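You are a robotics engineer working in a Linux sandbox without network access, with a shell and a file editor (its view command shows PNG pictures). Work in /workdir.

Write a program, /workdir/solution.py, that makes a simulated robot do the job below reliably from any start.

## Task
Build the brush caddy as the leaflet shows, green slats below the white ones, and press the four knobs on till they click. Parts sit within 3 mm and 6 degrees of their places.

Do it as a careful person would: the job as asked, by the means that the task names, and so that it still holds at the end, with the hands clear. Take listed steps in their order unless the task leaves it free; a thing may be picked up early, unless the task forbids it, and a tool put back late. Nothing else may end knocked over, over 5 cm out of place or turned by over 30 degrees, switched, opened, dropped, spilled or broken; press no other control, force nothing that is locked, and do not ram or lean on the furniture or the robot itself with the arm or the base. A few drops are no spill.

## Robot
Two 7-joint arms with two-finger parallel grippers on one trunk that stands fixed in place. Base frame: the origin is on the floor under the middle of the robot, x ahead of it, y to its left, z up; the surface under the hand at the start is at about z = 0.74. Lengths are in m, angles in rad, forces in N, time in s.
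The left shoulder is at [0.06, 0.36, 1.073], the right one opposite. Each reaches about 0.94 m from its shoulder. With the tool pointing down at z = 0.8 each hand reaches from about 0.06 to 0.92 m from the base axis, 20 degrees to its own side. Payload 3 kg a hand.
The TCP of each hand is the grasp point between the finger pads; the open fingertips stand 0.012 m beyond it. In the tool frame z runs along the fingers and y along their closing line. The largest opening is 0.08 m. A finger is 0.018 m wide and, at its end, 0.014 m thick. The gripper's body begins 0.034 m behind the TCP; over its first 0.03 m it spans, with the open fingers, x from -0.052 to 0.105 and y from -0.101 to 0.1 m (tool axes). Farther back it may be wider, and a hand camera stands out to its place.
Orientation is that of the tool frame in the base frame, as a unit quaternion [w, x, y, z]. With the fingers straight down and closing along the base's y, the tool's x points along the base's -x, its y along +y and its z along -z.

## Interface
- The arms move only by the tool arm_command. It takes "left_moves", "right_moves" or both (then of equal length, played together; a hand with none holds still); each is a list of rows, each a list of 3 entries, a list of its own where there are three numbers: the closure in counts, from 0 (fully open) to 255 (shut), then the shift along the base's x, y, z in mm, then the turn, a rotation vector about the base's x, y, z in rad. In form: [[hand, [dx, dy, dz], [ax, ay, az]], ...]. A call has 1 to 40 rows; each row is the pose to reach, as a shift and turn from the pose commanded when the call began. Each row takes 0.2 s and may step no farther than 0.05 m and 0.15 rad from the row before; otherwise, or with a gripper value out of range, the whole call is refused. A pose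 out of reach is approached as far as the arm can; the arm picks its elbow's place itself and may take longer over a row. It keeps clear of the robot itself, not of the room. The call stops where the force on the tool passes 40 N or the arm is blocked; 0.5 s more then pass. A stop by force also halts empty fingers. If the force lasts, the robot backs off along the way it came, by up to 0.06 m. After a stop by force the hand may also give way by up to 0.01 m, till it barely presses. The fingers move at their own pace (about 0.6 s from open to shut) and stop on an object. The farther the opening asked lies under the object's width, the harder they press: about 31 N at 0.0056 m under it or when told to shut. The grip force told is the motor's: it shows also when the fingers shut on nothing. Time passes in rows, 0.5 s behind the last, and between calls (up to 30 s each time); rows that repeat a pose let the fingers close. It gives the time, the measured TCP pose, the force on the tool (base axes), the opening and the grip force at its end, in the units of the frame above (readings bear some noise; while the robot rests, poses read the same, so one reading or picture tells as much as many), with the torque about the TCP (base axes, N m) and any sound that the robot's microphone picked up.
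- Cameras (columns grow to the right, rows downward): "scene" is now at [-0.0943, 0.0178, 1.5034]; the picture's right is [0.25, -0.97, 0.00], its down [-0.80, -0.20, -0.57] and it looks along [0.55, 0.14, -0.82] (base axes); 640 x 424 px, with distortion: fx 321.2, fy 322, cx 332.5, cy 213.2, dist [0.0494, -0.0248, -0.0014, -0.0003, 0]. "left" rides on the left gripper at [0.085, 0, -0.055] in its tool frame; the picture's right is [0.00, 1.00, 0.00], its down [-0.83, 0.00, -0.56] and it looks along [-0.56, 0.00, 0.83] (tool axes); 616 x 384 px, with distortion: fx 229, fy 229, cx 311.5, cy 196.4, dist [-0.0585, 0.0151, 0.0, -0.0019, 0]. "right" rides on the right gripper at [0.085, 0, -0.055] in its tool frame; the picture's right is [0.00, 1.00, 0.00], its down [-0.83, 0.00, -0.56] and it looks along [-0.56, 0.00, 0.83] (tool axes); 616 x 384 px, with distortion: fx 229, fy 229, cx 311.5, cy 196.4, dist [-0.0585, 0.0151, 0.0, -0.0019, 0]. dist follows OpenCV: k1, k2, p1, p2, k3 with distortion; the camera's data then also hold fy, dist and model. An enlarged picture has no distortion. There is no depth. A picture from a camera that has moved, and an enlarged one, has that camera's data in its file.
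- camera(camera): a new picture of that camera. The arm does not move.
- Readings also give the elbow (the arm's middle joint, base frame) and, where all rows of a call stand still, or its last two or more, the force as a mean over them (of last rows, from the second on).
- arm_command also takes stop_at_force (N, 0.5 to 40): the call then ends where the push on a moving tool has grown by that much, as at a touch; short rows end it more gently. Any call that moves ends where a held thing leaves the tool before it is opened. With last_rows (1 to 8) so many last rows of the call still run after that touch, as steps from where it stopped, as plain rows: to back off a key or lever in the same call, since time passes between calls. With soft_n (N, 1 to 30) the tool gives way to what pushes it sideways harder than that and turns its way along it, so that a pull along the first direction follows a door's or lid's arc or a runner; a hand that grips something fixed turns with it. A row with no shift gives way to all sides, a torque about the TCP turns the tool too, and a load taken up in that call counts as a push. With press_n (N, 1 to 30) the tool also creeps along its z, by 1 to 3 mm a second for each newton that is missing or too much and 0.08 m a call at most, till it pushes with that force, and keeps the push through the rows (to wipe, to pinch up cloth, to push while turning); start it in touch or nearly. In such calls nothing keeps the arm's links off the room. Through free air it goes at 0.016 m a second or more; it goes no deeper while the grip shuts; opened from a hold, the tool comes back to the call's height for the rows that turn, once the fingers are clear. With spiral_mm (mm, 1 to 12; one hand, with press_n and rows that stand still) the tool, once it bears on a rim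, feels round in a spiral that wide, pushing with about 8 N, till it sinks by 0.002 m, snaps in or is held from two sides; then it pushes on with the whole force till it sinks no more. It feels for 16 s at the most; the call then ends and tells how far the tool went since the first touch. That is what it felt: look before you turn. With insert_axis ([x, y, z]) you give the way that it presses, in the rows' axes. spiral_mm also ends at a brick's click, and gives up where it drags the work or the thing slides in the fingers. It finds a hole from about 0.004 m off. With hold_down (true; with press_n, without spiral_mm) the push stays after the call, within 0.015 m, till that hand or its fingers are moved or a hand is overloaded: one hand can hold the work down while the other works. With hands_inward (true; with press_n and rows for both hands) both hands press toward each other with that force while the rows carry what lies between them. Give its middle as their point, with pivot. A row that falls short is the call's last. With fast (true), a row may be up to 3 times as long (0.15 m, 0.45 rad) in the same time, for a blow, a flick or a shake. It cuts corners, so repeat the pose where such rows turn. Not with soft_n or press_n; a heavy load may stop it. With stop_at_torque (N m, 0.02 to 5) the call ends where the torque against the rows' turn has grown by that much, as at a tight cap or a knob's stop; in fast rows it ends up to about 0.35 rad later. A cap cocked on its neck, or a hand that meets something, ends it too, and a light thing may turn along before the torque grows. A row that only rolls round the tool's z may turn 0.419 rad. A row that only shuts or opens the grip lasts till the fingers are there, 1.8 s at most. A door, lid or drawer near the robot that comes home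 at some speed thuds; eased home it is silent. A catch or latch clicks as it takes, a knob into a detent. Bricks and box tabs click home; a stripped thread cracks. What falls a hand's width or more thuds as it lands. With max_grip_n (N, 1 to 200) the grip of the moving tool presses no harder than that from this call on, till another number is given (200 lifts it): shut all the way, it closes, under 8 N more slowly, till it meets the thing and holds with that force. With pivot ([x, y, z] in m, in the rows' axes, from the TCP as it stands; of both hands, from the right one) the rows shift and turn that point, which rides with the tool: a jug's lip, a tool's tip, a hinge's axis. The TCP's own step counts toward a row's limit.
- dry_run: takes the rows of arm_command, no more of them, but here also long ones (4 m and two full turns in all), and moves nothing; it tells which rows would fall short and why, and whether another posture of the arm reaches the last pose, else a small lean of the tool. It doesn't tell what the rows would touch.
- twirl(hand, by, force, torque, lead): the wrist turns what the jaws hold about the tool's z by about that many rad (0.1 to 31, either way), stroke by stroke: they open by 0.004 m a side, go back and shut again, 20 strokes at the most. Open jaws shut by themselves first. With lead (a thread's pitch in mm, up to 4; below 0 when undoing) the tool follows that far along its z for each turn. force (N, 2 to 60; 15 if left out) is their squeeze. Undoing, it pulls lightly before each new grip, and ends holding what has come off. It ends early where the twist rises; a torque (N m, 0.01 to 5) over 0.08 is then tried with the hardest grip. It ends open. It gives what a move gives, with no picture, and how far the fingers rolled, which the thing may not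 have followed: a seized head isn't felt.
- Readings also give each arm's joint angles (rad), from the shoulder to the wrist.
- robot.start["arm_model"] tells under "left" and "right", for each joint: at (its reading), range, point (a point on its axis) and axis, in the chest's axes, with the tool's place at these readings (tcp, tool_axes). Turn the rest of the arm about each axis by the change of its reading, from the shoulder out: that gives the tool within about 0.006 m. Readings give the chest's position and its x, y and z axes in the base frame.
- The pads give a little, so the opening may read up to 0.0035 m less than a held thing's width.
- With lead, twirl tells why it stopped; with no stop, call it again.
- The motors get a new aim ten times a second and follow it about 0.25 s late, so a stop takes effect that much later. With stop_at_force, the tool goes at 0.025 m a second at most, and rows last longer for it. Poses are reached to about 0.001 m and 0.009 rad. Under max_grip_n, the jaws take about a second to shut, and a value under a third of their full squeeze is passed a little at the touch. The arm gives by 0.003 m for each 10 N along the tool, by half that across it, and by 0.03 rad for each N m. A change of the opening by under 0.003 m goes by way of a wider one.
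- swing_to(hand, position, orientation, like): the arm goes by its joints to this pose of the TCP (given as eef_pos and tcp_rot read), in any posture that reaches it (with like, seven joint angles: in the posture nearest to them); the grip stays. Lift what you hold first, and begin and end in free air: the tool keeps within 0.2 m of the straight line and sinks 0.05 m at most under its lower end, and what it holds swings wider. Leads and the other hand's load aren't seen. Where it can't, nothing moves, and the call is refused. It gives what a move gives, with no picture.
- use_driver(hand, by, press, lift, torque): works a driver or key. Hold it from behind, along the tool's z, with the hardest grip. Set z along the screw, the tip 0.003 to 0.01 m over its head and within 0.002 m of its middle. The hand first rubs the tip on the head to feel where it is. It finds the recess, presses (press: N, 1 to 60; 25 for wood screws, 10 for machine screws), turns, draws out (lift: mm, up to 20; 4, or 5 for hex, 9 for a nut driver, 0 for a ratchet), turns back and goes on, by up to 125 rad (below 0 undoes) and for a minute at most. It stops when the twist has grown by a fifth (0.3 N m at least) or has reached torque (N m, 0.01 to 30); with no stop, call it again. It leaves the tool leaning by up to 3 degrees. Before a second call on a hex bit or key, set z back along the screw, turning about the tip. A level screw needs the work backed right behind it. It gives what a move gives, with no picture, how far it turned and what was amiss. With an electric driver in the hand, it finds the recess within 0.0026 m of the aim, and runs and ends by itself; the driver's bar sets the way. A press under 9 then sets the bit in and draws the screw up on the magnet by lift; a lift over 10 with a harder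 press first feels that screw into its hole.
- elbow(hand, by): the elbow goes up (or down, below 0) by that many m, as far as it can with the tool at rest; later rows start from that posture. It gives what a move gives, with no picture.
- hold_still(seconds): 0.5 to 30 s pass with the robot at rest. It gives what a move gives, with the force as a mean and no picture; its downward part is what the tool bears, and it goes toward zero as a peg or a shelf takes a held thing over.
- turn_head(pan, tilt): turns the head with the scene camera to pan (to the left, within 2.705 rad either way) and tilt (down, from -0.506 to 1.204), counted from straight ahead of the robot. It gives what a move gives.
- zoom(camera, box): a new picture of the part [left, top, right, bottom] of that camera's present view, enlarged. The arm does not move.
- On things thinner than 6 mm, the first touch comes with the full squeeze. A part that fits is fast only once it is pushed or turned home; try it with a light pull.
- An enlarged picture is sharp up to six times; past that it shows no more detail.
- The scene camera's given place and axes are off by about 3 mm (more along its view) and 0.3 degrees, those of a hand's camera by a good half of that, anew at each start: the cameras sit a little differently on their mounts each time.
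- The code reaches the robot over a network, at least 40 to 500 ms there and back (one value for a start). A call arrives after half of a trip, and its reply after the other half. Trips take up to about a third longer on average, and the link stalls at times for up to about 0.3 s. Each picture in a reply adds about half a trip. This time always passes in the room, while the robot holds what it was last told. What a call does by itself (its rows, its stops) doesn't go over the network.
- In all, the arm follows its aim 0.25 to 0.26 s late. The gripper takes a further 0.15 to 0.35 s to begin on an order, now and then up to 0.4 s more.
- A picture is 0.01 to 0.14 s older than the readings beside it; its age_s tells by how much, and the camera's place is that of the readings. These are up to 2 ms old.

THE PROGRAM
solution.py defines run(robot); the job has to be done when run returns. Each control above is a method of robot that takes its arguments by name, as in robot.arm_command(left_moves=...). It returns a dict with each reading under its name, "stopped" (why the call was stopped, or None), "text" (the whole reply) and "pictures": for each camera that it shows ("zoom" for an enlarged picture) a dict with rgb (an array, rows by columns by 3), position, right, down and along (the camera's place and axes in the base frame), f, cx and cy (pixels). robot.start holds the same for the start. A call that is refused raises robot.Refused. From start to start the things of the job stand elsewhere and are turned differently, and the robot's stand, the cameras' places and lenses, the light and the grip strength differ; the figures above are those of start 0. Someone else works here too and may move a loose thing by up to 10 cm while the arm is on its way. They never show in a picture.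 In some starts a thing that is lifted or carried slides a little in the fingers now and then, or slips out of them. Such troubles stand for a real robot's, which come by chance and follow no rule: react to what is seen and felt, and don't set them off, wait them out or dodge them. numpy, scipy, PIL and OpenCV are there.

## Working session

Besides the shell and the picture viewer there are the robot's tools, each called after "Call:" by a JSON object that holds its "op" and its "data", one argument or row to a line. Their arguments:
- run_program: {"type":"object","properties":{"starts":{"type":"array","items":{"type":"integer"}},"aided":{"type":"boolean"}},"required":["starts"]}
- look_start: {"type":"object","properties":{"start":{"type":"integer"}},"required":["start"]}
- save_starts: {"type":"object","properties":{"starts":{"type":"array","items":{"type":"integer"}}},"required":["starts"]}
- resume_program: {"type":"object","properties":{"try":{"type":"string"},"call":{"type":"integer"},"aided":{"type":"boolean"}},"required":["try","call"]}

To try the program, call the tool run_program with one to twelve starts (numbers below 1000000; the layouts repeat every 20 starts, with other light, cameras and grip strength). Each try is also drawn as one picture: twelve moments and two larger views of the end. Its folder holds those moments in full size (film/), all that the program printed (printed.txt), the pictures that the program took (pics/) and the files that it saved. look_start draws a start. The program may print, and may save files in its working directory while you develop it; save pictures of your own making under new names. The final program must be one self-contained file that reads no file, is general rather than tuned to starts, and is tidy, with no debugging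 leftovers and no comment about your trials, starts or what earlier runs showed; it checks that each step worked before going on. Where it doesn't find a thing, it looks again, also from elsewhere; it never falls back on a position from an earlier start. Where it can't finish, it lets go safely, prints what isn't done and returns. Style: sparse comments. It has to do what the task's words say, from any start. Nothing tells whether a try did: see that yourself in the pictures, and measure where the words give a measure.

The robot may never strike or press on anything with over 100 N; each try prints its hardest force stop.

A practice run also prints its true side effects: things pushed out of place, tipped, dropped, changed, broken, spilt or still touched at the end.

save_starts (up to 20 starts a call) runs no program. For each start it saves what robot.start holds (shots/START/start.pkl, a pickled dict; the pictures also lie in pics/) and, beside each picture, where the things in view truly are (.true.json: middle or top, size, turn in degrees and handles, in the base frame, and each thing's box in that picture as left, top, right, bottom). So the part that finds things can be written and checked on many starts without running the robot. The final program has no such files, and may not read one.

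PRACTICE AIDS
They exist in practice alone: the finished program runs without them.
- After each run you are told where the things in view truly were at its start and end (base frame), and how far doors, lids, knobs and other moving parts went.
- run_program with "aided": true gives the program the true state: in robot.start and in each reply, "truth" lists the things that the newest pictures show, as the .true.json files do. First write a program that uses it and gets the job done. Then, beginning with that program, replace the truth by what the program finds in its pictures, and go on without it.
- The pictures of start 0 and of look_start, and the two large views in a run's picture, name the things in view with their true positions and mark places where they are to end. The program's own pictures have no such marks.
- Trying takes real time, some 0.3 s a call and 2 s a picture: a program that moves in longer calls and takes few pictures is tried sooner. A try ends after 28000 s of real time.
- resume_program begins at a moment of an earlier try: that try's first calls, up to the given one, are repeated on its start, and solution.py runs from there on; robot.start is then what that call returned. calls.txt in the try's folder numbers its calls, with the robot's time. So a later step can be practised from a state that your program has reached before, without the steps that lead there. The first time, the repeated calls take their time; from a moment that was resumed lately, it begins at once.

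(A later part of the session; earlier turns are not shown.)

```bash
cd /workdir && cat src/10_geo.py src/20_models.py src/30_view.py
```

```text
"""Builds the brush caddy: posts, green slats, white slats, handle board, rails, knobs."""
import collections
import contextlib
import functools
import itertools

import cv2
import numpy as np
from scipy import ndimage
from scipy.linalg import eigh
from scipy.sparse.csgraph import dijkstra
from scipy.spatial.transform import Rotation

MM = 1e-3
DEG = np.pi / 180
TABLE = 0.74
HANDS = ("left", "right")
OTHER = {"left": "right", "right": "left"}
SIDE = {"left": 1, "right": -1}
X, Y, Z = np.eye(3)
DOWN = np.diag([-1.0, 1.0, -1.0])
CORNERS = np.array(list(itertools.product((-1, 1), repeat=3)), float)


# ---------------------------------------------------------------- geometry

def rot(vector):
    return Rotation.from_rotvec(np.reshape(vector, (-1, 3))).as_matrix().reshape(np.shape(vector) + (3,))


def rotvec(R):
    return Rotation.from_matrix(R).as_rotvec()


def frame(p=(0, 0, 0), R=np.eye(3)):
    p, R = np.asarray(p, float), np.asarray(R, float)
    T = np.zeros(np.broadcast_shapes(p.shape[:-1], R.shape[:-2]) + (4, 4))
    T[..., :3, :3], T[..., :3, 3], T[..., 3, 3] = R, p, 1
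    return T


def turn(axis, degrees):
    return frame(R=rot(axis * degrees * DEG))


def nudge(d):
    """Frame for a small shift and turn (x, y, z, rx, ry, rz)."""
    d = np.asarray(d, float)
    return frame(d[..., :3], rot(d[..., 3:]))


def shifted(T, d):
    return frame(d) @ T


inv = np.linalg.inv


def apply(T, P):
    return P @ np.swapaxes(T[..., :3, :3], -1, -2) + T[..., None, :3, 3]


def unit(v):
    return v / (np.linalg.norm(v, axis=-1, keepdims=True) + 1e-12)


def ramp(v, low, high):
    return np.clip((v - low) / (high - low), 0, 1)


def apart(A, B):
    """Distance and angle between two frames."""
    return np.linalg.norm(A[:3, 3] - B[:3, 3]), np.linalg.norm(rotvec(A[:3, :3].T @ B[:3, :3]))


class Boxes:
    """Oriented boxes: frames (..., n, 4, 4) and half sizes (n, 3)."""

    def __init__(self, frames, half):
        self.frames, self.half = frames, half

    @staticmethod
    def spans(*spans):
        s = np.array(spans, float).reshape(-1, 3, 2) * MM
        return Boxes(frame(s.mean(2)), np.abs(s[..., 1] - s[..., 0]) / 2)

    @staticmethod
    def join(many):
        many = [Boxes.spans(), *many]
        return Boxes(np.concatenate([b.frames for b in many]), np.concatenate([b.half for b in many]))

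    def at(self, T):
        return Boxes(T[..., None, :, :] @ self.frames, self.half)

    def grown(self, by):
        return Boxes(self.frames, self.half + by)

    def corners(self):
        return apply(self.frames, CORNERS * self.half[:, None])

    def lowest(self):
        return (self.frames[..., 2, 3] - (np.abs(self.frames[..., 2, :3]) * self.half).sum(-1)).min(-1)

    def local(self, P):
        return (P - self.frames[:, None, :3, 3]) @ self.frames[:, :3, :3]

    def contain(self, P):
        return (np.abs(self.local(P)) < self.half[:, None]).all(2).any(0)

    def distance(self, P):
        out = np.maximum(np.abs(self.local(P)) - self.half[:, None], 0)
        return np.linalg.norm(out, axis=2).min(0, initial=1.0)

    def hide(self, P, eye, beyond=False):
        """Which points have a box between them and the eye, or else behind them."""
        if not len(P):
            return np.zeros(0, bool)
        middle = P.mean(0)
        ray = eye - middle
        centre = self.frames[:, :3, 3] - middle
        along = np.clip(centre @ ray / (ray @ ray), 0, 1)
        near = np.linalg.norm(centre - along[:, None] * ray, axis=1) < (
            np.linalg.norm(self.half, axis=1) + np.linalg.norm(P - middle, axis=1).max())
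        some = self if beyond else Boxes(self.frames[near], self.half[near])
        a = some.local(P)
        d = (some.local(eye[None]) - a) * (-1 if beyond else 1)
        d = np.where(np.abs(d) < 1e-9, 1e-9, d)
        t0, t1 = (-some.half[:, None] - a) / d, (some.half[:, None] - a) / d
        enter, leave = np.minimum(t0, t1).max(2), np.maximum(t0, t1).min(2)
        return ((enter < leave) & (leave > 0) & (enter < 1)).any(0)

    def gap(self, other, cap=0.03):
        """Lower bound on the distance to the other boxes, one value per leading pose."""
        lead = self.frames.shape[:-3]
        A, B = self.frames.reshape(-1, len(self.half), 4, 4), other.frames
        if len(A) > 500:
            return np.concatenate([Boxes(A[k:k + 500], self.half).gap(other, cap) for k in range(0, len(A), 500)]).reshape(lead)
        reach_a = (np.abs(A[..., :3, :3]) @ self.half[:, :, None])[..., 0]
        reach_b = (np.abs(B[:, :3, :3]) @ other.half[:, :, None])[..., 0] + cap
        close = True
        for k in range(3):
            close = close & (np.abs(A[:, :, None, k, 3] - B[:, k, 3]) < reach_a[:, :, None, k] + reach_b[:, k])
        n, i, j = np.nonzero(close)
        Ra = A[n, i, :3, :3]
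        C = np.swapaxes(Ra, 1, 2) @ B[j, :3, :3]
        t = np.einsum("nij,ni->nj", Ra, B[j, :3, 3] - A[n, i, :3, 3])
        a, b, M = self.half[i], other.half[j], np.abs(C)
        sep = np.maximum((np.abs(t) - a - np.einsum("nij,nj->ni", M, b)).max(1),
                         (np.abs(np.einsum("nij,ni->nj", C, t)) - b - np.einsum("nij,ni->nj", M, a)).max(1))
        for u, v in itertools.product(range(3), repeat=2):
            u1, u2, v1, v2 = (u + 1) % 3, (u + 2) % 3, (v + 1) % 3, (v + 2) % 3
            size = np.sqrt(np.maximum(1 - C[:, u, v] ** 2, 0))
            s = (np.abs(t[:, u2] * C[:, u1, v] - t[:, u1] * C[:, u2, v]) - a[:, u1] * M[:, u2, v]
                 - a[:, u2] * M[:, u1, v] - b[:, v1] * M[:, u, v2] - b[:, v2] * M[:, u, v1])
            sep = np.maximum(sep, np.where(size > 0.05, s / np.maximum(size, 0.05), -1))
        out = np.full(len(A), float(cap))
        np.minimum.at(out, n, sep)
        return out.reshape(lead)


# ---------------------------------------------------------------- models (sizes in mm)

def mirror(axes, *spans):
    spans = [tuple(s) for s in spans]
    for axis in axes:
        k = "xyz".index(axis) * 2
        spans += [s[:k] + (-s[k + 1], -s[k]) + s[k + 2:] for s in spans]
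    return spans


class Shape:
    """A union of boxes with sampled edges and faces. Fillers stand for rounded bits and carry no samples."""

    def __init__(self, name, solid, filler=(), hull=None, step=2.0, same=(), rests=(), cuts=(11,)):
        self.name = name
        self.solid = solid if isinstance(solid, Boxes) else Boxes.spans(*solid)
        self.body = Boxes.join([self.solid, Boxes.spans(*filler)])
        self.hull = self.section = Boxes.spans(*hull) if hull else self.body
        self.same = np.array([np.eye(4), *same])
        self.tips = self.body.corners().reshape(-1, 3)
        self.middle = (self.tips.max(0) + self.tips.min(0)) / 2
        self.foot = np.array([0, 0, self.tips[:, 2].min()])
        self.radius = np.linalg.norm(self.tips - self.middle, axis=1).max()
        self.rests = [(self.resting(T), cut * MM) for T, cut in zip((np.eye(4), *rests), cuts)]
        self.sample(step * MM)

    def resting(self, T):
        return shifted(T, -Z * apply(T, self.tips)[:, 2].min())

    def sample(self, step):
        edges, faces = [], []
        eps = 0.05 * MM
        for T, half in zip(self.solid.frames, self.solid.half):
            axes, centre = T[:3, :3].T, T[:3, 3]

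            def marks(k, pitch):
                n = max(1, round(2 * half[k] / pitch))
                return ((np.arange(n) + 0.5) / n * 2 - 1) * half[k]

            for k, su, sv in itertools.product(range(3), (-1, 1), (-1, 1)):
                u, v = (k + 1) % 3, (k + 2) % 3
                a, b = axes[u] * su, axes[v] * sv
                pitch = step * np.clip(np.sqrt(half[k] / (6 * step)), 0.6, 2.5)
                P = centre + a * half[u] + b * half[v] + marks(k, pitch)[:, None] * axes[k]
                free = ~np.any([self.body.contain(P + eps * d) for d in (a + b, a - b, b - a)], 0)
                edges += [(p, axes[k], a, b) for p in P[free]]
            for k, s in itertools.product(range(3), (-1, 1)):
                u, v = (k + 1) % 3, (k + 2) % 3
                grid = np.array(list(itertools.product(marks(u, 3 * step), marks(v, 3 * step))))
                P = centre + s * half[k] * axes[k] + grid @ axes[[u, v]]
                area = 4 * half[u] * half[v] / len(P)
                faces += [(p, s * axes[k] * area) for p in P[~self.body.contain(P + eps * s * axes[k])]]
        self.edges, self.faces = np.array(edges), np.array(faces)

    def edges_from(self, eye):
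        """Visible edge points with their direction and outward side, and which are on the outline."""
        P, D, A, B = self.edges.transpose(1, 0, 2)
        look = unit(eye - P)
        fa, fb = (A * look).sum(1), (B * look).sum(1)
        keep = (np.maximum(fa, fb) > 0.05) & (np.abs((D * look).sum(1)) < 0.97)
        keep[keep] = ~self.body.hide((P + 0.05 * MM * (A + B))[keep], eye)
        out = unit(np.cross(D, look))
        out *= np.sign((out * (A + B)).sum(1))[:, None]
        outline = np.minimum(fa, fb) < 0
        outline[keep] &= ~self.body.hide((P + 1.5 * MM * out)[keep], eye, beyond=True)
        return P[keep], D[keep], out[keep], outline[keep]

    def faces_from(self, eye):
        """Visible surface points, their normals and the area that each stands for."""
        P, N = self.faces.transpose(1, 0, 2)
        area = (N * unit(eye - P)).sum(1)
        keep = area > 0
        keep[keep] = ~self.body.hide((P + 0.05 * MM * unit(N))[keep], eye)
        return P[keep], unit(N[keep]), area[keep]


class Ball(Shape):
    def __init__(self, name, radius, foot, **more):
        self.size = radius * MM
        r = radius * 0.8
        super().__init__(name, [(-r, r, -r, r, -foot, radius)],
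                         hull=[(-radius, radius, -radius, radius, -foot, radius)], **more)

    def ring(self, eye, share, n):
        look, far = unit(eye), np.linalg.norm(eye)
        u = unit(np.cross(look, [0.6, 0.5, 0.1]))
        v = np.cross(look, u)
        a = np.arange(n)[:, None] * 2 * np.pi / n
        out = np.cos(a) * u + np.sin(a) * v
        back = self.size ** 2 / far
        return look * back + out * share * np.sqrt(self.size ** 2 - back ** 2), np.cross(look, out), out

    def edges_from(self, eye):
        P, D, out = self.ring(eye, 1, 48)
        keep = P[:, 2] > -0.7 * self.size
        return P[keep], D[keep], out[keep], np.ones(keep.sum(), bool)

    def faces_from(self, eye):
        P = np.concatenate([self.ring(eye, 0.35, 6)[0], self.ring(eye, 0.75, 12)[0]])
        return P, unit(P), np.full(len(P), np.pi * self.size ** 2 / len(P))


def slat(name, body, end):
    return Shape(name, [(-body, body, -6, 6, -17.4, 17.4), *mirror("x", (body, end, -3.1, 3.1, -19.4, 19.4))],
                 filler=mirror("xz", (body + 2, end - 2, -1.3, 1.3, 19.4, 21)),
                 hull=[(-body, body, -6, 6, -17.4, 17.4), *mirror("x", (body, end, -3.1, 3.1, -21, 21))],
                 same=FLIPS, rests=[turn(X, 90)], cuts=(33, 11))


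FLIPS = [turn(X, 180), turn(Y, 180), turn(Z, 180)]
PEG_X, PEG_Y, DECK, POST_TOP = 92, 58, 12, 97
FLOOR = Shape("floor", mirror("y", (-107, 107, 7, 73, 0, DECK)) + mirror("x", (31, 107, -7, 7, 0, DECK))
              + mirror("xy", (PEG_X - 5, PEG_X + 5, PEG_Y - 5, PEG_Y + 5, DECK, 107.5)),
              filler=mirror("xy", (PEG_X - 3, PEG_X + 3, PEG_Y - 3, PEG_Y + 3, 107.5, 118)),
              hull=[(-107, 107, -73, 73, 0, DECK)]
              + mirror("xy", (PEG_X - 5, PEG_X + 5, PEG_Y - 5, PEG_Y + 5, DECK, 118)),
              step=2.5, same=[turn(Z, 180)])
POST = Shape("post", [(*s, -42.5, 42.5) for s in (
    (-15, -5.8, -15, 15), (-5.8, 15, -15, -5.8), (-5.8, -3.7, 5.8, 15), (5.8, 15, -5.8, -3.7),
    (-3.7, 5.8, 5.8, 8), (5.8, 8, -3.7, 8), (3.7, 15, 8, 15), (8, 15, 3.7, 8))],
    hull=[(-15, 15, -15, 15, -42.5, 42.5)], same=[turn(unit(X + Y), 180)], rests=[turn(X, 90), turn(Y, 90)],
    cuts=(80, 28, 28))
LONG = slat("long slat", 76, 82.7)
SHORT = slat("short slat", 42, 48.6)
HANDLE = Shape("handle board", [(-84.5, 84.5, -6, 6, 12, 95), (-30, 30, -6, 6, 0, 12), (-65, 65, -6, 6, 95, 110.5),
                                (-40, 40, -6, 6, 135.5, 152), *mirror("x", (43, 65, -6, 6, 110.5, 127))],
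               filler=mirror("x", (40, 62, -6, 6, 127, 146), (30, 43, -6, 6, 110.5, 135.5)),
               hull=[(-84.5, 84.5, -6, 6, 12, 95), (-30, 30, -6, 6, 0, 12), (-65, 65, -6, 6, 95, 110.5),
                     (-62, 62, -6, 6, 135.5, 152), *mirror("x", (34, 65, -6, 6, 110.5, 135.5))],
               step=2.5, same=[turn(Z, 180)], rests=[turn(X, 90)], cuts=(80, 11))
RAIL = Shape("top rail", [(-52, 52, -15, 15, -6, 6), *mirror("x", (64, 73, -15, 15, -6, 6)),
                          *mirror("xy", (52, 64, 6, 15, -6, 6))],
             hull=[(-73, 73, -15, 15, -6, 6)], same=FLIPS, rests=[turn(X, 90)], cuts=(11, 28))
KNOB = Ball("knob", 12.3, 9.2, same=[turn(Z, a) for a in range(15, 360, 15)])
RACK = Shape("rack", [(-88, 88, -29.5, 29.5, 0, 7), *mirror("x", (76, 88, -29.5, 29.5, 7, 19), (30, 62, -29.5, 29.5, 7, 19)),
                      (-16, 16, -29.5, 29.5, 7, 19)], step=3, same=[turn(Z, 180)])
RACK.section = Boxes.spans((-88, 88, -29.5, 29.5, 0, 19))
HOLDER = Shape("holder", [*mirror("y", (-69.5, 69.5, 7, 21.5, 0, 17)), *mirror("x", (31, 69.5, -7, 7, 0, 17))],
               step=3, same=[turn(Z, 180)])
LEAFLET = Shape("leaflet", Boxes.spans((0, 2, -211, 211, 0, 303)).at(turn(Y, 30)), step=6)
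LEAFLET.section = Boxes.spans((5, 115, -211, 211, 0, 20))
LEAFLET.hull = Boxes.join([Boxes.spans((-2, 90, -211, 211, 0, 308)).at(turn(Y, 30)),
                           Boxes.spans((90, 210, -211, 211, 0, 150))])

WRIST = Boxes.spans((-21, 21, -102, 102, -52, -34), (-26, 26, -104, 104, -75, -52), (-32, 32, -104, 104, -110, -75),
                    (-52, -27, -17, 17, -80, -43), (-45, 45, -45, 45, -300, -108), (-43, 43, -95, 95, -152, -108))
LENS = Boxes.spans((74, 110, -14, 14, -82, -48), (28, 78, -6, 6, -98, -68))
CAMERA = frame([0.085, 0, -0.055], np.array([[0, 1, 0], [-0.8264, 0, -0.5631], [-0.5631, 0, 0.8264]]).T)


def fingers(opening):
    w = opening / 2 / MM
    return Boxes.spans(*mirror("y", (-9, 9, w, w + 14, -7, 9), (-7, 7, w, w + 14, 9, 12),
                               (-10, 10, w + 4, w + 20, -16, -7), (-10.5, 10.5, w + 10, w + 25, -34, -16)))


def gripper(opening):
    return Boxes.join([WRIST, LENS, fingers(opening)])


class Thing:
    fit = 1.0

    def __init__(self, shape, colour, T):
        self.shape, self.colour, self.T = shape, colour, T

    def hull(self):
        return self.shape.hull.at(self.T)

    def centre(self):
        return apply(self.T, self.shape.middle[None])[0]

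    def __str__(self):
        return f"{self.colour} {self.shape.name}" if self.shape in (LONG, SHORT) else self.shape.name


def hulls(things, without=()):
    return Boxes.join([t.hull() for t in things if t not in without])


# ---------------------------------------------------------------- pictures

def lookup(image, uv):
    """Bilinear samples of an image at pixel positions (..., 2)."""
    flat = np.ascontiguousarray(uv, np.float32).reshape(-1, 2)
    padded = np.pad(flat, ((0, -len(flat) % 1024 or 1024), (0, 0))).reshape(-1, 1024, 2)
    out = cv2.remap(image, padded, None, cv2.INTER_LINEAR, borderMode=cv2.BORDER_REPLICATE)
    return out.reshape((-1,) + image.shape[2:])[:len(flat)].reshape(uv.shape[:-1] + image.shape[2:])


class View:
    """An undistorted picture with its camera, a map for each colour and what of the robot is in the way."""

    def __init__(self, picture, camera, mounts, screen):
        self.camera, self.mounts, self.screen = camera, mounts, screen
        axes = np.column_stack([picture[k] for k in ("right", "down", "along")])
        self.told = frame(picture["position"], Rotation.from_matrix(axes).as_matrix())
        self.f, self.c = picture["f"], np.array([picture["cx"], picture["cy"]])
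        self.image = cv2.GaussianBlur(picture["rgb"].astype(np.float32), (0, 0), 0.7)
        self.size = np.array(self.image.shape[1::-1])
        self.colours = self.classify()

    @property
    def T(self):
        return self.told @ self.mounts[self.camera]

    def classify(self):
        some = self.image[::4, ::4].reshape(-1, 3) + 1
        grey = some[(some.min(1) > 0.72 * some.max(1)) & (some.max(1) > 30) & (some.max(1) < 150)]
        cast = np.median(grey / grey.mean(1, keepdims=True), 0) if len(grey) > 300 else np.ones(3)
        r, g, b = cv2.split((self.image / cast).astype(np.float32))

        def tint(excess, level, low, high):
            strongest = cv2.dilate(excess, np.ones((5, 5), np.uint8))
            return ramp(excess / (level + 15), low, high) * ramp(excess / np.maximum(strongest, 1), 0.25, 0.55)

        green = tint(g - np.maximum(r, b), g, 0.06, 0.14)
        wood = tint(r - b, r, 0.15, 0.25) * ramp((r - g) / (r + 15), 0.02, 0.06)
        light = (r + g + b) / 3
        small = cv2.resize(light, None, fx=0.25, fy=0.25, interpolation=cv2.INTER_AREA)
        span = int(np.clip(0.07 * self.f / max(self.told[2, 3] - TABLE, 0.1) / 4, 7, 60)) | 1
        ground = cv2.morphologyEx(small, cv2.MORPH_OPEN, np.ones((span, span), np.uint8))
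        ground = cv2.resize(cv2.blur(ground, (3, 3)), light.shape[::-1])
        tinted = ramp(np.maximum(g - np.maximum(r, b) - 0.06 * g, r - b - 0.16 * r), 0, 12)
        white = (1 - tinted) * ramp(light - ground, 30, 60) * ramp(light, 85, 115) * tint(light - ground, 0, 0, 1)
        card = cv2.morphologyEx(np.clip(ramp(light, 90, 120) + green + wood, 0, 1), cv2.MORPH_CLOSE, np.ones((5, 5), np.uint8))
        return dict(green=green, wood=wood, white=white, card=card, shade=np.clip(1 - green - wood, 0, 1),
                    bare=np.clip(1 - green - wood - white, 0, 1))

    def project(self, P):
        T = self.T
        Q = (P - T[:3, 3]) @ T[:3, :3]
        depth = np.maximum(Q[..., 2], 1e-3)
        return self.c + self.f * Q[..., :2] / depth[..., None], depth

    def within(self, uv, border=2):
        return ((uv > border) & (uv < self.size - 1 - border)).all(-1)

    def shows(self, P, others):
        keep = self.within(self.project(P)[0])
        keep[keep] = ~Boxes.join([self.screen, others]).hide(P[keep], self.T[:3, 3])
        return keep

    def eye(self, thing):
        return apply(inv(thing.T), self.T[None, :3, 3])[0]

    def edges(self, thing, others):
        P, D, out, outline = thing.shape.edges_from(self.eye(thing))
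        R = thing.T[:3, :3].T
        P, D, out = apply(thing.T, P), D @ R, out @ R
        keep = self.shows(P + 0.3 * MM * out, others)
        return P[keep], D[keep], out[keep], outline[keep]

    def faces(self, thing, others):
        P, N, area = thing.shape.faces_from(self.eye(thing))
        P = apply(thing.T, P)
        if thing.colour == "white":  # its shaded sides are as grey as the table
            area = area * (0.15 + 0.85 * ramp(N @ thing.T[2, :3], 0, 0.7))
        keep = self.shows(P, others)
        return P[keep], area[keep]

    def normals(self, P, D, out):
        uv, depth = self.project(P)
        along = unit(self.project(P + D * MM)[0] - uv)
        normal = along[:, ::-1] * [1, -1]
        normal *= np.sign(((self.project(P + out * MM)[0] - uv) * normal).sum(1, keepdims=True))
        return uv, depth, along, normal

    def match(self, thing, others, reach):
        """For each visible edge point: how far outward the picture's edge lies, and how clear it is."""
        P, D, out, outline = self.edges(thing, others)
        if not len(P):
            return None
        uv, depth, along, normal = self.normals(P, D, out)
        scale = self.f / depth
        spread = np.maximum(reach * scale, 1.0)[:, None]
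        n = int(min(2 * spread.max(), 40)) + 4
        steps = np.arange(-n, n + 1.0)
        line = uv[:, None] + steps[:, None] * normal[:, None]
        colour = sum(lookup(self.image, line + k * along[:, None]) for k in (-1.5, 0, 1.5)) / 3
        own = lookup(self.colours[thing.colour], line)
        slope = np.linalg.norm(colour[:, 4:-2] - colour[:, 2:-4], axis=2)
        level = colour[:, 3:-3].mean(2) + 40
        inner, outer = own[:, :-6], own[:, 6:]
        if thing.colour == "white":
            inner = np.maximum(inner, 0.5 * (colour[:, :-6].mean(2) > colour[:, 6:].mean(2)))
        fitting = np.where(outline[:, None], (0.1 + inner) * (1.3 - outer), 0.1 + 0.5 * np.minimum(inner, outer))
        left, here, right = slope[:, :-2], slope[:, 1:-1], slope[:, 2:]
        clear = (ramp(slope / level, 0.02, 0.5) ** 0.5 * fitting)[:, 1:-1] * ((here >= left) & (here > right))
        steps = steps[4:-4]
        best = (clear * np.exp(-0.5 * (steps / spread) ** 2) * (np.abs(steps) < 2.5 * spread)).argmax(1)
        pick = np.arange(len(P)), best
        bend = np.minimum(left[pick] - 2 * here[pick] + right[pick], -1e-6)
        offset = steps[best] + np.clip(0.5 * (left[pick] - right[pick]) / bend, -0.5, 0.5)
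        T = self.T
        pull = np.column_stack([normal, -((uv - self.c) * normal).sum(1) / self.f]) @ T[:3, :3].T
        return dict(P=P, pull=pull, miss=offset / scale, clear=np.minimum(clear[pick], 1) * (best > 0),
                    pixel=1 / scale, outline=outline)


# ---------------------------------------------------------------- fitting models to pictures

FLAT = (0, 1, 5)
WIDE, TIGHT = (4, 2.5, 1.5, 0.8, 0.5), (1.2, 0.8, 0.5)


def nearest(views, P):
    """The few views that show a point best."""
    showing = [v for v in views if v.within(v.project(P)[0], 10)]
    return sorted(showing, key=lambda v: np.linalg.norm(v.told[:3, 3] - P) / v.f)[:6]


def lever(m, origin, axes):
    """Change of each edge's miss with a shift and turn about the origin, in the given axes."""
    return np.hstack([m["pull"] @ axes, np.cross(m["P"] - origin, m["pull"]) @ axes])


def trust(m, reach):
    noise = 0.25 * MM + 0.4 * m["pixel"]
    width = np.maximum(reach, 1.2 * noise)
    return m["clear"] * np.where(m["outline"], 1, 0.4) / (1 + (m["miss"] / width) ** 2) ** 2 / noise ** 2


def matches(views, group, things, reach):
    for thing in group:
        others = hulls(things, [thing]) if len(group) == 1 else Boxes.join(
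            [t.shape.body.at(t.T) if t in group else t.hull() for t in things if t is not thing])
        for view in views:
            m = view.match(thing, others, reach)
            if m:
                yield view, m


def refine(views, group, things, axes, loose, reaches=WIDE):
    """Moves the group as one body onto the pictures' edges. loose: how far it may be off along each of the axes."""
    origin, total = group[0].centre(), np.zeros(6)
    prior = np.diag(1 / np.maximum(loose, 1e-6) ** 2)
    for reach in np.array(reaches) * MM:
        found = [m for _, m in matches(views, group, things, reach)]
        if not found:
            return
        m = {k: np.concatenate([f[k] for f in found]) for k in found[0]}
        J, miss, step = lever(m, origin, axes), m["miss"], np.zeros(6)
        for share in (1.5, 1, 0.7, 0.5):
            w = trust(dict(m, miss=miss - J @ step), reach * share) / 4
            step = np.linalg.solve(J.T * w @ J + prior, J.T @ (w * miss) - prior @ total)
        total += step
        basis = frame(origin, axes)
        for thing in group:
            thing.T = basis @ nudge(step) @ inv(basis) @ thing.T
        origin = origin + axes @ step[:3]


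def hits(m, slack):
    return (np.abs(m["miss"]) < slack + 0.6 * m["pixel"]) * ramp(m["clear"], 0.03, 0.15)


def agreement(views, thing, things, slack=0.5 * MM):
    """Share of the thing's expected edges that is seen."""
    seen = np.concatenate([[0], *(hits(m, slack) for _, m in matches(views, [thing], things, slack))])
    return seen.mean()


def best_fit(views, thing, things, axes, loose, tries):
    """Fits from each (pose, reaches, handicap) and keeps the fit that agrees best with the pictures; tells how well."""
    fits = []
    for T, reaches, handicap in tries:
        thing.T = T
        refine(views, [thing], things, axes, loose, reaches)
        share = agreement(views, thing, things)
        fits.append((share - handicap, share, thing.T))
    _, share, thing.T = max(fits, key=lambda fit: fit[0])
    return share


def support(views, group, things, axes, free, slack=0.7 * MM):
    """Share of the expected edges that is seen, in the worst-supported direction, and share of the right colour."""
    found = [m for _, m in matches(views, group, things, slack)]
    if not found:
        return 0.0, 0.0
    m = {k: np.concatenate([f[k] for f in found]) for k in found[0]}
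    J = lever(m, group[0].centre(), axes)[:, free]
    J = J / np.where(np.array(free) > 2, group[0].shape.radius, 1)
    w = np.where(m["outline"], 1, 0.3)
    edges = eigh(J.T * (w * hits(m, slack)) @ J, J.T * w @ J + 0.3 * np.eye(len(free)), eigvals_only=True)[0]
    good = total = 1e-12
    for thing, view in itertools.product(group, views):
        P, area = view.faces(thing, hulls(things, [thing]))
        good += area @ lookup(view.colours[thing.colour], view.project(P)[0])
        total += area.sum()
    return edges, good / (total + 20 * MM ** 2)


def calibrate(views, floor, things, mounts):
    """Corrects how the cameras sit on their mounts, from views of the caddy's floor."""
    names = sorted({v.camera for v in views})
    loose = np.r_[0.02, 0.02, 1e-4, 1e-5, 1e-5, 0.1, np.tile([0.002, 0.002, 0.005, 0.004, 0.004, 0.004], len(names))]
    prior, total = np.diag(1 / loose ** 2), np.zeros(len(loose))
    for reach in np.array([5, 4, 3, 2, 1.5, 1.2, 1, 0.8, 0.6, 0.5]) * MM:
        H, b = prior.copy(), -prior @ total
        for view, m in matches(views, [floor], things, reach):
            J = np.zeros((len(m["P"]), len(loose)))
            k = 6 + 6 * names.index(view.camera)
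            J[:, :6] = lever(m, floor.T[:3, 3], floor.T[:3, :3])
            J[:, k:k + 6] = -lever(m, view.T[:3, 3], view.T[:3, :3])
            w = trust(m, reach) / 4
            H += J.T * w @ J
            b += J.T @ (w * m["miss"])
        step = np.linalg.solve(H, b)
        total += step
        floor.T = floor.T @ nudge(step[:6])
        for name, d in zip(names, step[6:].reshape(-1, 6)):
            mounts[name] = mounts[name] @ nudge(d)
```

```bash
cd /workdir && cat src/40_find.py src/45_hunt.py src/50_arm.py
```

```text
# ---------------------------------------------------------------- finding things

CELL = 2 * MM
ORIGIN, CELLS = np.array([0.14, -0.72]), (480, 720)


class Scan:
    """What a set of views tells about level slices of the room over the table."""

    def __init__(self, views):
        self.views, self.slices, self.known = views, {}, []
        self.open = [self.unscreened(v) for v in views]

    def explain(self, known):
        self.slices, self.known = {}, list(known)

    @staticmethod
    def unscreened(view):
        w, h = view.size
        uv = np.stack(np.meshgrid(np.arange(2, w, 4), np.arange(2, h, 4)), -1)
        rays = np.dstack([(uv - view.c) / view.f, np.ones(uv.shape[:2])])
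        hidden = view.screen.hide(apply(view.T, rays.reshape(-1, 3) * 0.4), view.T[:3, 3])
        return cv2.resize(cv2.erode((~hidden).reshape(uv.shape[:2]).astype(np.float32), None), (w, h))

    def slice(self, colour, height):
        """How surely each cell at that height is filled with that colour."""
        if (colour, height) not in self.slices:
            least, total, count = np.ones(CELLS, np.float32), 0, 0
            for view, clear in zip(self.views, self.open):
                K = np.array([[view.f, 0, view.c[0]], [0, view.f, view.c[1]], [0, 0, 1]])
                plane = np.array([[0, CELL, ORIGIN[0]], [CELL, 0, ORIGIN[1]], [0, 0, TABLE + height], [0, 0, 1]])
                H = K @ inv(view.T)[:3] @ plane
                clear = clear.copy()
                for box in hulls([t for t in self.known if t.colour in (colour, "card")]).corners():
                    outline = np.clip(view.project(box)[0], -2e4, 2e4).round().astype(np.int32)
                    cv2.fillConvexPoly(clear, cv2.convexHull(outline), 0)
                maps = cv2.merge([view.colours[colour], view.colours["bare"], clear])
                own, bare, seen = cv2.split(cv2.warpPerspective(maps, H, CELLS[::-1], flags=cv2.INTER_LINEAR | cv2.WARP_INVERSE_MAP))
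                seen *= H[2, 0] * np.arange(CELLS[1]) + H[2, 1] * np.arange(CELLS[0])[:, None] + H[2, 2] > 0.05
                least = np.minimum(least, 1 - seen * (1 - own) * (0.3 + 0.6 * bare))
                total, count = total + seen * own, count + seen
            self.slices[colour, height] = least * total / (count + 0.2)
        return self.slices[colour, height]

    def guesses(self, shape, colour, rest, height, taken, many):
        """The likeliest poses of a shape at rest, by its cross-section at that height."""
        filled = self.slice(colour, height)
        middle = shape.section.at(rest).corners().reshape(-1, 3)
        rest = shifted(rest, -(middle.min(0) + middle.max(0)) / 2 * [1, 1, 0])
        section = shape.section.at(rest)
        reach = np.linalg.norm(section.corners()[..., :2], axis=2).max()
        n = int(reach / CELL) + 6
        grid = np.stack(np.meshgrid(*[np.arange(-n, n + 1) * CELL] * 2, height, indexing="ij"), -1).reshape(-1, 3)
        inside = section.contain(grid).reshape(2 * n + 1, -1).astype(np.float32)
        ring = cv2.dilate(inside, cv2.getStructuringElement(cv2.MORPH_ELLIPSE, (9, 9))) - inside
        kernel = inside / inside.sum() - 0.8 * ring / ring.sum()
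        span = 180 if np.abs(inside - inside[::-1, ::-1]).sum() < 0.1 * inside.sum() else 360
        best, yaws = np.full(CELLS, -1.0, np.float32), np.zeros(CELLS, np.float32)
        for yaw in np.arange(-90, span - 90, max(5 * MM / reach / DEG, 2.5)):
            turned = cv2.warpAffine(kernel, cv2.getRotationMatrix2D((n, n), yaw, 1), kernel.shape)
            score = cv2.filter2D(filled, -1, turned, borderType=cv2.BORDER_CONSTANT)
            yaws[score > best] = yaw
            best = np.maximum(best, score)
        cells = np.argwhere((best == ndimage.maximum_filter(best, 9)) & (best > 0.12))
        cells = cells[np.argsort(-best[tuple(cells.T)])]
        spots = np.column_stack([ORIGIN + cells * CELL, np.full(len(cells), TABLE)])
        free = ~taken.contain(spots + Z * height)
        return [shifted(turn(Z, yaws[tuple(c)]) @ rest, p) for c, p in zip(cells[free][:many], spots[free])]

    def candidates(self, shape, colour, things, many):
        taken = Boxes.join([hulls([t for t in things if RACK not in (t.shape, shape) and t.shape is not HOLDER]), BASES])
        found = [T for rest, cut in shape.rests for T in self.guesses(shape, colour, rest, cut, taken, many)]
        if shape is HANDLE:
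            found += self.guesses(HOLDER, colour, np.eye(4), 11 * MM, taken, many)
        return [Thing(shape, colour, T) for T in found]

    def traces(self, colour):
        """The places that have the most of a colour that the known things do not account for."""
        filled = cv2.blur(np.max([self.slice(colour, height * MM) for height in (11, 28, 45)], 0), (9, 9))
        cells = np.argwhere((filled == ndimage.maximum_filter(filled, 41)) & (filled > 0.25))
        return [np.r_[ORIGIN + c * CELL, TABLE] for c in cells[np.argsort(-filled[tuple(cells.T)])[:3]]]


def rack_of(thing, things):
    foot = np.array([[*thing.centre()[:2], TABLE + 5 * MM]])
    racks = [t for t in things if t.shape is RACK and t.shape.section.at(t.T).contain(foot)[0]]
    return racks[0] if racks and thing.shape in (LONG, SHORT) and abs(thing.T[2, 2]) > 0.9 else None


def ground(thing, things):
    """Sets a thing down on the table, or in the rack or holder that it stands in."""
    low = apply(thing.T, thing.shape.tips)[:, 2].min()
    holders = [np.linalg.norm((t.T - thing.T)[:2, 3]) < 0.03 for t in things if t.shape is HOLDER]
    lift = 5 * MM if thing.shape is HANDLE and thing.T[2, 2] > 0.9 and all(holders) else 4 * MM if rack_of(thing, things) else 0
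    thing.T = shifted(thing.T, Z * (TABLE + lift - low))


def settle_on(views, thing, things, reaches, loose=0.01, sink=0.0):
    """Fits a thing that rests on the table; tells how well the pictures bear it out."""
    free = (0, 1) if thing.shape is KNOB else FLAT
    refine(views, [thing], things, np.eye(3), np.array([loose, loose, sink, 0, 0, 0.2 * (5 in free)]), reaches)
    edges, colour = support(views, [thing], things, np.eye(3), free, max(reaches[-1], 0.7) * MM)
    return np.sqrt(max(edges, 0)) * colour


def clash(thing, things):
    nested = [t for t in things if {t.shape, thing.shape} in ({RACK, LONG}, {RACK, SHORT}, {HOLDER, HANDLE}, {FLOOR, HANDLE}, {FLOOR, KNOB})]
    others = Boxes.join([t.shape.body.at(t.T) if t.shape in (POST, RAIL) else t.hull() for t in things if t not in (thing, *nested)])
    return thing.shape.body.at(thing.T).gap(others) < -4 * MM


def identify(views, wanted, known):
    """The wanted things (shape, colour, count) that the views show besides the known ones, the clearest first."""
    scan, things = Scan(views), list(known)
    left = {(shape, colour): count for shape, colour, count in wanted}
    stages = (FLOOR, HANDLE), (LONG, RAIL), (SHORT,), (RACK, POST), (KNOB,)
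    for bar, stage in [(0.3, (LEAFLET,)), *itertools.product((0.64, 0.55, 0.45, 0.35), stages)]:
        scan.explain(things)
        rated = []
        for (shape, colour), count in left.items():
            for thing in scan.candidates(shape, colour, things, count + 3) if count and shape in stage else ():
                ground(thing, things)
                if not clash(thing, things):
                    reaches = (15, 10, 6, 4, 2, 1.5) if shape in (LEAFLET, HANDLE) else (5, 3, 2, 1.5)
                    sink = 3 * MM if shape in (LONG, SHORT, LEAFLET) and thing.T[2, 2] > 0.9 else 0
                    thing.fit = settle_on(nearest(views, thing.centre()), thing, things, reaches, 0.02, sink)
                    rated.append(thing)
        for thing in sorted(rated, key=lambda t: -t.fit):
            key = thing.shape, thing.colour
            ok = left[key] and thing.fit > bar and not clash(thing, things)
            DEBUG.append((thing, ok, clash(thing, things)))
            if ok:
                left[key] -= 1
                things.append(thing)
                if thing.shape is HANDLE and all(t.shape is not HOLDER for t in things):
                    things.append(Thing(HOLDER, "wood", shifted(thing.T, -5 * MM * Z)))
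    for thing in things[len(known):]:
        if thing.shape in (LONG, SHORT):
            ground(thing, things)
    return things[len(known):]


DEBUG = []
PARTS = [(POST, "wood", 4), (LONG, "green", 2), (SHORT, "green", 2), (LONG, "white", 2), (SHORT, "white", 2),
         (HANDLE, "wood", 1), (RAIL, "green", 2), (KNOB, "white", 4)]
SETTING = [(LEAFLET, "card", 1), (FLOOR, "wood", 1), (RACK, "wood", 2)]
BASES = Boxes.spans(*mirror("y", (-100, 135, 260, 460, 700, 900), (-50, 135, 240, 480, 900, 1150)))


# ---------------------------------------------------------------- finding a part that lies anyhow

CUBE = Rotation.create_group("O").as_matrix()
RIMS = np.array([(a, b) for a, b in itertools.combinations(CORNERS, 2) if (a != b).sum() == 1])


class Lines:
    """The straight edges, in some views, that border on a colour and that the known things do not account for."""
    BINS = 12

    def __init__(self, views, colour, things):
        self.views, self.things, self.lines, self.maps = views, things, [], []
        for view in views:
            found = cv2.createLineSegmentDetector().detect(view.image.mean(2).astype(np.uint8))[0]
            found = np.zeros((0, 2, 2)) if found is None else found.reshape(-1, 2, 2)
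            P, D = map(np.concatenate, zip(*(view.edges(t, hulls(things, [t]))[:2] for t in things)))
            known = self.drawn(view, view.project(np.stack([P - 3 * MM * D, P + 3 * MM * D], 1))[0], 2)
            likely = cv2.dilate(view.colours[colour], np.ones((7, 7), np.uint8)) * Scan.unscreened(view)
            fresh = (self.cover(known, found) < 0.5) & (lookup(likely, found.mean(1)) > 0.3)
            self.lines.append(found[fresh])
            self.maps.append(self.drawn(view, found[fresh], 3))

    def slant(self, ends):
        d = ends[..., 1, :] - ends[..., 0, :]
        return np.arctan2(d[..., 1], d[..., 0]) / np.pi * self.BINS

    def drawn(self, view, ends, blur):
        """For each slant, a map of how near a line of that slant is."""
        maps = np.ones((self.BINS, *view.size[::-1]), np.uint8)
        for k, blank in enumerate(maps):
            cv2.polylines(blank, ends[(self.slant(ends) - k + 1) % self.BINS < 2].round().astype(np.int32), False, 0)
            blank[:] = 255 * np.exp(-0.5 * (np.minimum(cv2.distanceTransform(blank, cv2.DIST_L2, 3), 99) / blur) ** 2)
        maps[:, [0, -1]] = maps[:, :, [0, -1]] = 0
        return maps

    def cover(self, maps, ends):
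        share = np.linspace(0.1, 0.9, 5)[:, None]
        uv = np.clip(ends[..., :1, :] * (1 - share) + ends[..., 1:, :] * share, 0, np.array(maps.shape[:0:-1]) - 1).round().astype(int)
        return maps[self.slant(ends).round().astype(int)[..., None] % self.BINS, uv[..., 1], uv[..., 0]].mean(-1) / 255

    def rods(self, longest):
        """The best attested of these edges in space, as pairs of points."""
        heights = TABLE + np.array(list(itertools.product(np.arange(3, 190, 3) * MM, repeat=2)))
        taken, rated = hulls(self.things).grown(2 * MM), []
        for view, lines in zip(self.views, self.lines):
            eye = view.T[:3, 3]
            rays = np.dstack([(lines - view.c) / view.f, np.ones((len(lines), 2))]) @ view.T[:3, :3].T
            for ray in rays[(rays[..., 2] < -0.2).all(1) & (np.linalg.norm(rays[:, 0] - rays[:, 1], axis=1) > 0.05)]:
                ends = eye + ((heights - eye[2]) / ray[:, 2])[..., None] * ray
                length = np.linalg.norm(ends[:, 0] - ends[:, 1], axis=1)
                score = sum(self.cover(maps, v.project(ends)[0]) for v, maps in zip(self.views, self.maps) if v is not view)
                k = np.argmax(score * (length < longest + 5 * MM))
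                if ends[k, :, 2].max() > TABLE + 7 * MM and not taken.contain(ends[k].mean(0)[None])[0]:
                    rated.append((score[k] * np.sqrt(length[k]), ends[k]))
        return [ends for _, ends in sorted(rated, key=lambda r: -r[0])[:16]]

    def rate(self, blocks, half):
        """How much of a block's visible edges is borne out, at each of its poses."""
        ends = apply(blocks, (RIMS * half).reshape(-1, 3)).reshape(-1, len(RIMS), 2, 3)
        length, seen, due = np.abs(RIMS[:, 0] - RIMS[:, 1]) @ half, 0, 0
        for view, maps in zip(self.views, self.maps):
            eye = np.einsum("nij,ni->nj", blocks[:, :3, :3], view.T[:3, 3] - blocks[:, :3, 3])
            visible = (eye[:, None] * RIMS.mean(1) > half).any(2)
            seen, due = seen + visible * self.cover(maps, view.project(ends)[0]) @ length, due + visible @ length
        return seen / due

    def poses(self, shape):
        """The likeliest poses of a shape that has one of its edges on one of these."""
        middle, half = shape.hull.frames[0], shape.hull.half[0]
        spins = rot(np.arange(0, 360, 10)[:, None] * DEG * X)
        local = []
        for R in CUBE[CUBE[:, 0].sum(1) > 0][::1 if shape is HANDLE else 2]:
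            size = np.abs(R) @ half
            local += [(size[0], frame(R=spins) @ frame([x, *size[1:]], R)) for x in np.arange(-size[0], size[0], 4 * MM)]
        rated = []
        for a, b in self.rods(2 * half.max()):
            along, far = unit(b - a), np.linalg.norm(b - a)
            side = unit(np.cross(along, [0.3, 0.5, 0.8]))
            fitting = [T for size, T in local if abs(T[0, 0, 3]) < size - far / 2 + 4 * MM]
            blocks = frame((a + b) / 2, np.column_stack([along, side, np.cross(along, side)])) @ np.reshape(fitting, (-1, 4, 4))
            blocks = blocks[shape.hull.at(blocks @ inv(middle)).lowest() > TABLE - 4 * MM]
            score = self.rate(blocks, half)
            rated += [(score[k], blocks[k] @ inv(middle)) for k in np.argsort(-score)[:2]]
        return [T for _, T in sorted(rated, key=lambda r: -r[0])[:10]]


def guises(shape):
    """The ways in which a shape can fill its main block."""
    if shape is POST:
        return [turn(Z, yaw) for yaw in range(0, 360, 90)]
    return [np.eye(4), shape.hull.frames[0] @ turn(Y, 180) @ inv(shape.hull.frames[0])][:1 + (shape is HANDLE)]


def balls(views, things):
    scan = Scan(views)
    scan.explain(things)
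    return [T for height in np.arange(10, 140, 8) * MM
            for T in scan.guesses(KNOB, "white", frame(height * Z), height, hulls(things), 2)]


def hunt(views, shape, colour, things):
    """A part in whatever pose, in a list that is empty if there is none."""
    free, found = range(3 if shape is KNOB else 6), []
    loose = np.array([0.005, 0.005, 0.005, 0.15, 0.15, 0.15]) * (np.arange(6) < len(free))
    for start in balls(views, things) if shape is KNOB else Lines(views, colour, things).poses(shape):
        thing = Thing(shape, colour, start)
        best_fit(views, thing, things, np.eye(3), loose, [(start @ guise, WIDE, 0) for guise in guises(shape)])
        edges, share = support(views, [thing], things, np.eye(3), free)
        thing.fit = np.sqrt(max(edges, 0)) * share
        DEBUG.append((thing, start, edges, share, clash(thing, things)))
        if thing.fit > 0.45 and not clash(thing, things) and thing.hull().lowest() > TABLE - 3 * MM:
            found.append(thing)
    return sorted(found, key=lambda t: -t.fit)[:1]


# ---------------------------------------------------------------- arms

class Trouble(Exception):
    pass


class Refusal(Trouble):
    pass


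def skew(v):
    return np.cross(np.eye(3), v)


def yaw_of(R):
    """The tool's turn about the vertical, its lean aside."""
    tilt = unit(np.cross(-Z, R[..., 2])) * np.arccos(np.clip(-R[..., 2:, 2], -1, 1))
    flat = rot(-tilt) @ R @ DOWN
    return np.arctan2(flat[..., 1, 0], flat[..., 0, 0])


class Arm:
    EASY = np.array([0, 0, 0, 2.0, 0, 1.2, 0])
    PULL = np.array([0, 0, 0.5, 0, 0.1, 0, 0])
    SWIVEL = np.array([0, 0, 0, 0, 0, 0, 0.12])  # the wrist's turn that the elbow can make up for
    ALONG = np.array([0.3, 0.65, 1, 1.25, 1.5, 1.75, 1.75, 2, 2, 3])
    ASIDE = np.array([0, 0, 0, 0, 0, -0.06, 0.06, -0.06, 0.06, 0])
    GIRTH = np.array([0.1, 0.1, 0.12, 0.1, 0.1, 0.065, 0.065, 0.07, 0.07, 0.07])

    def __init__(self, model, chest, axes):
        self.at, self.range = np.array(model["at"]), np.array(model["range"])
        self.points = apply(chest, np.array(model["point"]))
        self.axes = np.array(model["axis"]) @ chest[:3, :3].T
        self.tool = frame(apply(chest, np.array([model["tcp"]]))[0], axes)
        self.pan, self.roll = np.sign(self.axes[0, 2]), np.sign(self.axes[6] @ axes[:, 2])

    def forward(self, q):
        T, points, axes = np.tile(np.eye(4), (len(q), 1, 1)), [], []
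        for p, a, angle in zip(self.points, self.axes, (q - self.at).T[..., None, None]):
            points.append(T[:, :3, :3] @ p + T[:, :3, 3])
            axes.append(T[:, :3, :3] @ a)
            K = skew(unit(a))
            R = np.eye(3) + np.sin(angle) * K + (1 - np.cos(angle)) * (K @ K)
            T = T @ frame(p - R @ p, R)
        return T @ self.tool, np.stack(points, 1), np.stack(axes, 1)

    def limbs(self, q):
        """Middles of balls, GIRTH in radius, that fill the arm from the shoulder to the wrist."""
        tool, points, axes = self.forward(q)
        chain = np.stack([points[:, 1], points[:, 3], points[:, 4], tool[:, :3, 3] - 0.21 * tool[:, :3, 2]], 1)
        return np.maximum(1 - np.abs(self.ALONG[:, None] - np.arange(4)), 0) @ chain + self.ASIDE[:, None] * axes[:, None, 5]

    def heading(self, T):
        wrist = T[..., :3, 3] - 0.2 * T[..., :3, 2] - self.points[0]
        return np.arctan2(wrist[..., 1], wrist[..., 0])

    def solve(self, T):
        """Joint angles for the poses, and by how much each stays inside the joints' ranges."""
        low, high = self.range.T
        middle = self.range[6].mean()
        q = np.tile(self.EASY, (len(T), 1))
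        q[:, 0] = self.pan * self.heading(T)
        q[:, 6] = self.roll * (self.heading(T) - yaw_of(T[:, :3, :3]))
        for _ in range(18):
            tool, points, axes = self.forward(q)
            miss = np.hstack([T[:, :3, 3] - tool[:, :3, 3],
                              0.3 * rotvec(T[:, :3, :3] @ np.swapaxes(tool[:, :3, :3], 1, 2))])
            Jt = np.concatenate([np.cross(axes, tool[:, None, :3, 3] - points), 0.3 * axes], 2)
            J = np.swapaxes(Jt, 1, 2)
            wish = self.PULL * (self.EASY - q)
            step = wish + (Jt @ np.linalg.solve(J @ Jt + 2e-4 * np.eye(6), miss[..., None] - J @ wish[..., None]))[..., 0]
            q += step / np.maximum(np.abs(step).max(1, keepdims=True) / 0.4, 1)
            q[:, :6] = np.clip(q[:, :6], low[:6], high[:6])
        q[:, 6] = (q[:, 6] - middle + np.pi) % (2 * np.pi) + middle - np.pi
        room = (np.minimum(q - np.maximum(low, [-2, -2, -2, 0.45, -2, 0.15, -9]), high - q) + self.SWIVEL).min(1)
        return q, np.where(np.linalg.norm(miss, axis=1) < 2 * MM, room, -1)


def limb_gap(a, b):
    return (np.linalg.norm(a[:, :, None] - b[:, None], axis=3) - Arm.GIRTH[:, None] - Arm.GIRTH).min((1, 2))


def limb_room(limbs, room):
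    """Free distance between the forearm and the table or the boxes."""
    balls = limbs[:, 3:]
    free = np.minimum(room.distance(balls.reshape(-1, 3)).reshape(balls.shape[:2]), balls[..., 2] - TABLE)
    return (free - Arm.GIRTH[3:]).min(1)


def line(A, B, pace, swing=0.03):
    far, angle = apart(A, B)
    n = int(np.ceil(max(far / pace, angle / swing, 1)))
    share = np.arange(1, n + 1)[:, None] / n
    return frame(A[:3, 3] + share * (B - A)[:3, 3], rot(share * rotvec(B[:3, :3] @ A[:3, :3].T)) @ A[:3, :3])


def between(a, b, step):
    return np.linspace(a, b, int(np.abs(b - a).max() / step) + 3)


def counts(opening):
    return int(np.clip(round(255 * (1 - opening / 0.08)), 0, 255))


class Rig:
    """The robot: its readings, plain moves and pictures."""

    def __init__(self, robot):
        self.robot, self.read, self.settled, self.heard = robot, dict(robot.start), True, ""
        self.closure = {h: counts(self.width(h)) for h in HANDS}
        self.bias = {h: np.eye(4) for h in HANDS}
        self.mounts = {h: np.eye(4) for h in HANDS}
        self.scatter = {h: np.zeros(3) for h in HANDS}
        self.lens = {h: robot.start["pictures"][h] for h in HANDS}
        chest = frame(self.read["chest position"], np.array(self.read["chest axes"]).T)
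        self.arms = {h: Arm(self.read["arm_model"][h], chest, self.pose(h)[:3, :3]) for h in HANDS}

    def reading(self, hand):
        w, *v = self.read[f"{hand}_tcp_rot"]
        return frame(self.read[f"{hand}_eef_pos"], Rotation.from_quat([*v, w]).as_matrix())

    def pose(self, hand):
        return self.reading(hand) @ self.bias[hand]

    def posture(self, hand):
        return np.array(self.read[f"{hand}_joint angles"])

    def limbs(self, hand):
        return self.arms[hand].limbs(self.posture(hand)[None])

    def width(self, hand):
        return self.read[f"{hand}_grip_width"]

    def force(self, hand):
        return np.array(self.read[f"{hand}_wrist_force"])

    def call(self, control, **arguments):
        try:
            reply = getattr(self.robot, control)(**arguments)
        except self.robot.Refused as refusal:
            raise Refusal(str(refusal)) from refusal
        self.read.update(reply)
        self.heard += str(reply.get("heard", ""))
        self.settled = control == "hold_still"
        return reply["stopped"]

    def follow(self, hand, path, **options):
        """Plays a path from where the hand is; tells why that was stopped, if it was."""
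        start, stopped = shifted(self.pose(hand), -self.scatter[hand]), None
        for k in range(0, len(path), 40):
            if not stopped:
                some = path[k:k + 40]
                shifts, turns = (some - start)[:, :3, 3] / MM, rotvec(some[:, :3, :3] @ start[:3, :3].T)
                rows = [[self.closure[hand], d.tolist(), a.tolist()] for d, a in zip(shifts, turns)]
                stopped, start = self.call("arm_command", **{f"{hand}_moves": rows}, **options), some[-1]
        miss = (self.pose(hand) - path[-1])[:3, 3]  # half of a slow move's miss is chance and must not be corrected
        self.scatter[hand] = miss / 2 * ("soft_n" in options and not stopped and np.linalg.norm(miss) < 1.5 * MM)
        return stopped

    def swing(self, hand, T, posture):
        """Goes to a pose by the joints, or else by rows along the same way."""
        *v, w = Rotation.from_matrix(T[:3, :3]).as_quat().tolist()
        self.scatter[hand] = np.zeros(3)
        try:
            return self.call("swing_to", hand=hand, position=T[:3, 3].tolist(), orientation=[w, *v], like=posture.tolist())
        except Refusal:
            note("  REFUSED", hand, T[:3, 3])
            path = self.arms[hand].forward(between(self.posture(hand), posture, 0.03))[0]
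            path = shifted(path, (self.pose(hand) - path[0])[:3, 3] * np.linspace(1, 0, len(path))[:, None])
            return self.follow(hand, path)

    def jaws(self, hand, opening):
        self.closure[hand] = counts(opening)
        return self.call("arm_command", **{f"{hand}_moves": [[self.closure[hand], [0, 0, 0], [0, 0, 0]]]})

    def settle(self):
        if not self.settled:
            self.call("hold_still", seconds=0.5)

    def picture(self, hand, points=None):
        """A view from the hand's camera, enlarged round the given points."""
        self.settle()
        lens = self.lens[hand]
        size = np.array(lens["rgb"].shape[1::-1], float)
        low, high = np.zeros(2), size
        if points is not None:
            Q = apply(inv(self.pose(hand) @ CAMERA), points)
            uv = np.clip(lens["f"] * Q[:, :2] / np.maximum(Q[:, 2:], 0.01) + [lens["cx"], lens["cy"]], 0, size)
            half = size / 2 * np.clip(((np.ptp(uv, axis=0) + 16) / size).max(), 0.25, 1)
            middle = np.clip((uv.min(0) + uv.max(0)) / 2, half, size - half)
            low, high = middle - half, middle + half
        shot = self.robot.zoom(camera=hand, box=np.r_[low, high].round().astype(int).tolist())["pictures"]["zoom"]
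        other = OTHER[hand]
        view = View(shot, hand, self.mounts, None)
        self.bias[hand] = inv(self.reading(hand)) @ view.told @ inv(CAMERA)
        view.screen = Boxes.join([Boxes.join([WRIST, fingers(self.width(hand)).grown(1.5 * MM)]).at(self.pose(hand)),
                                  gripper(self.width(other)).at(self.pose(other))])
        return view
```

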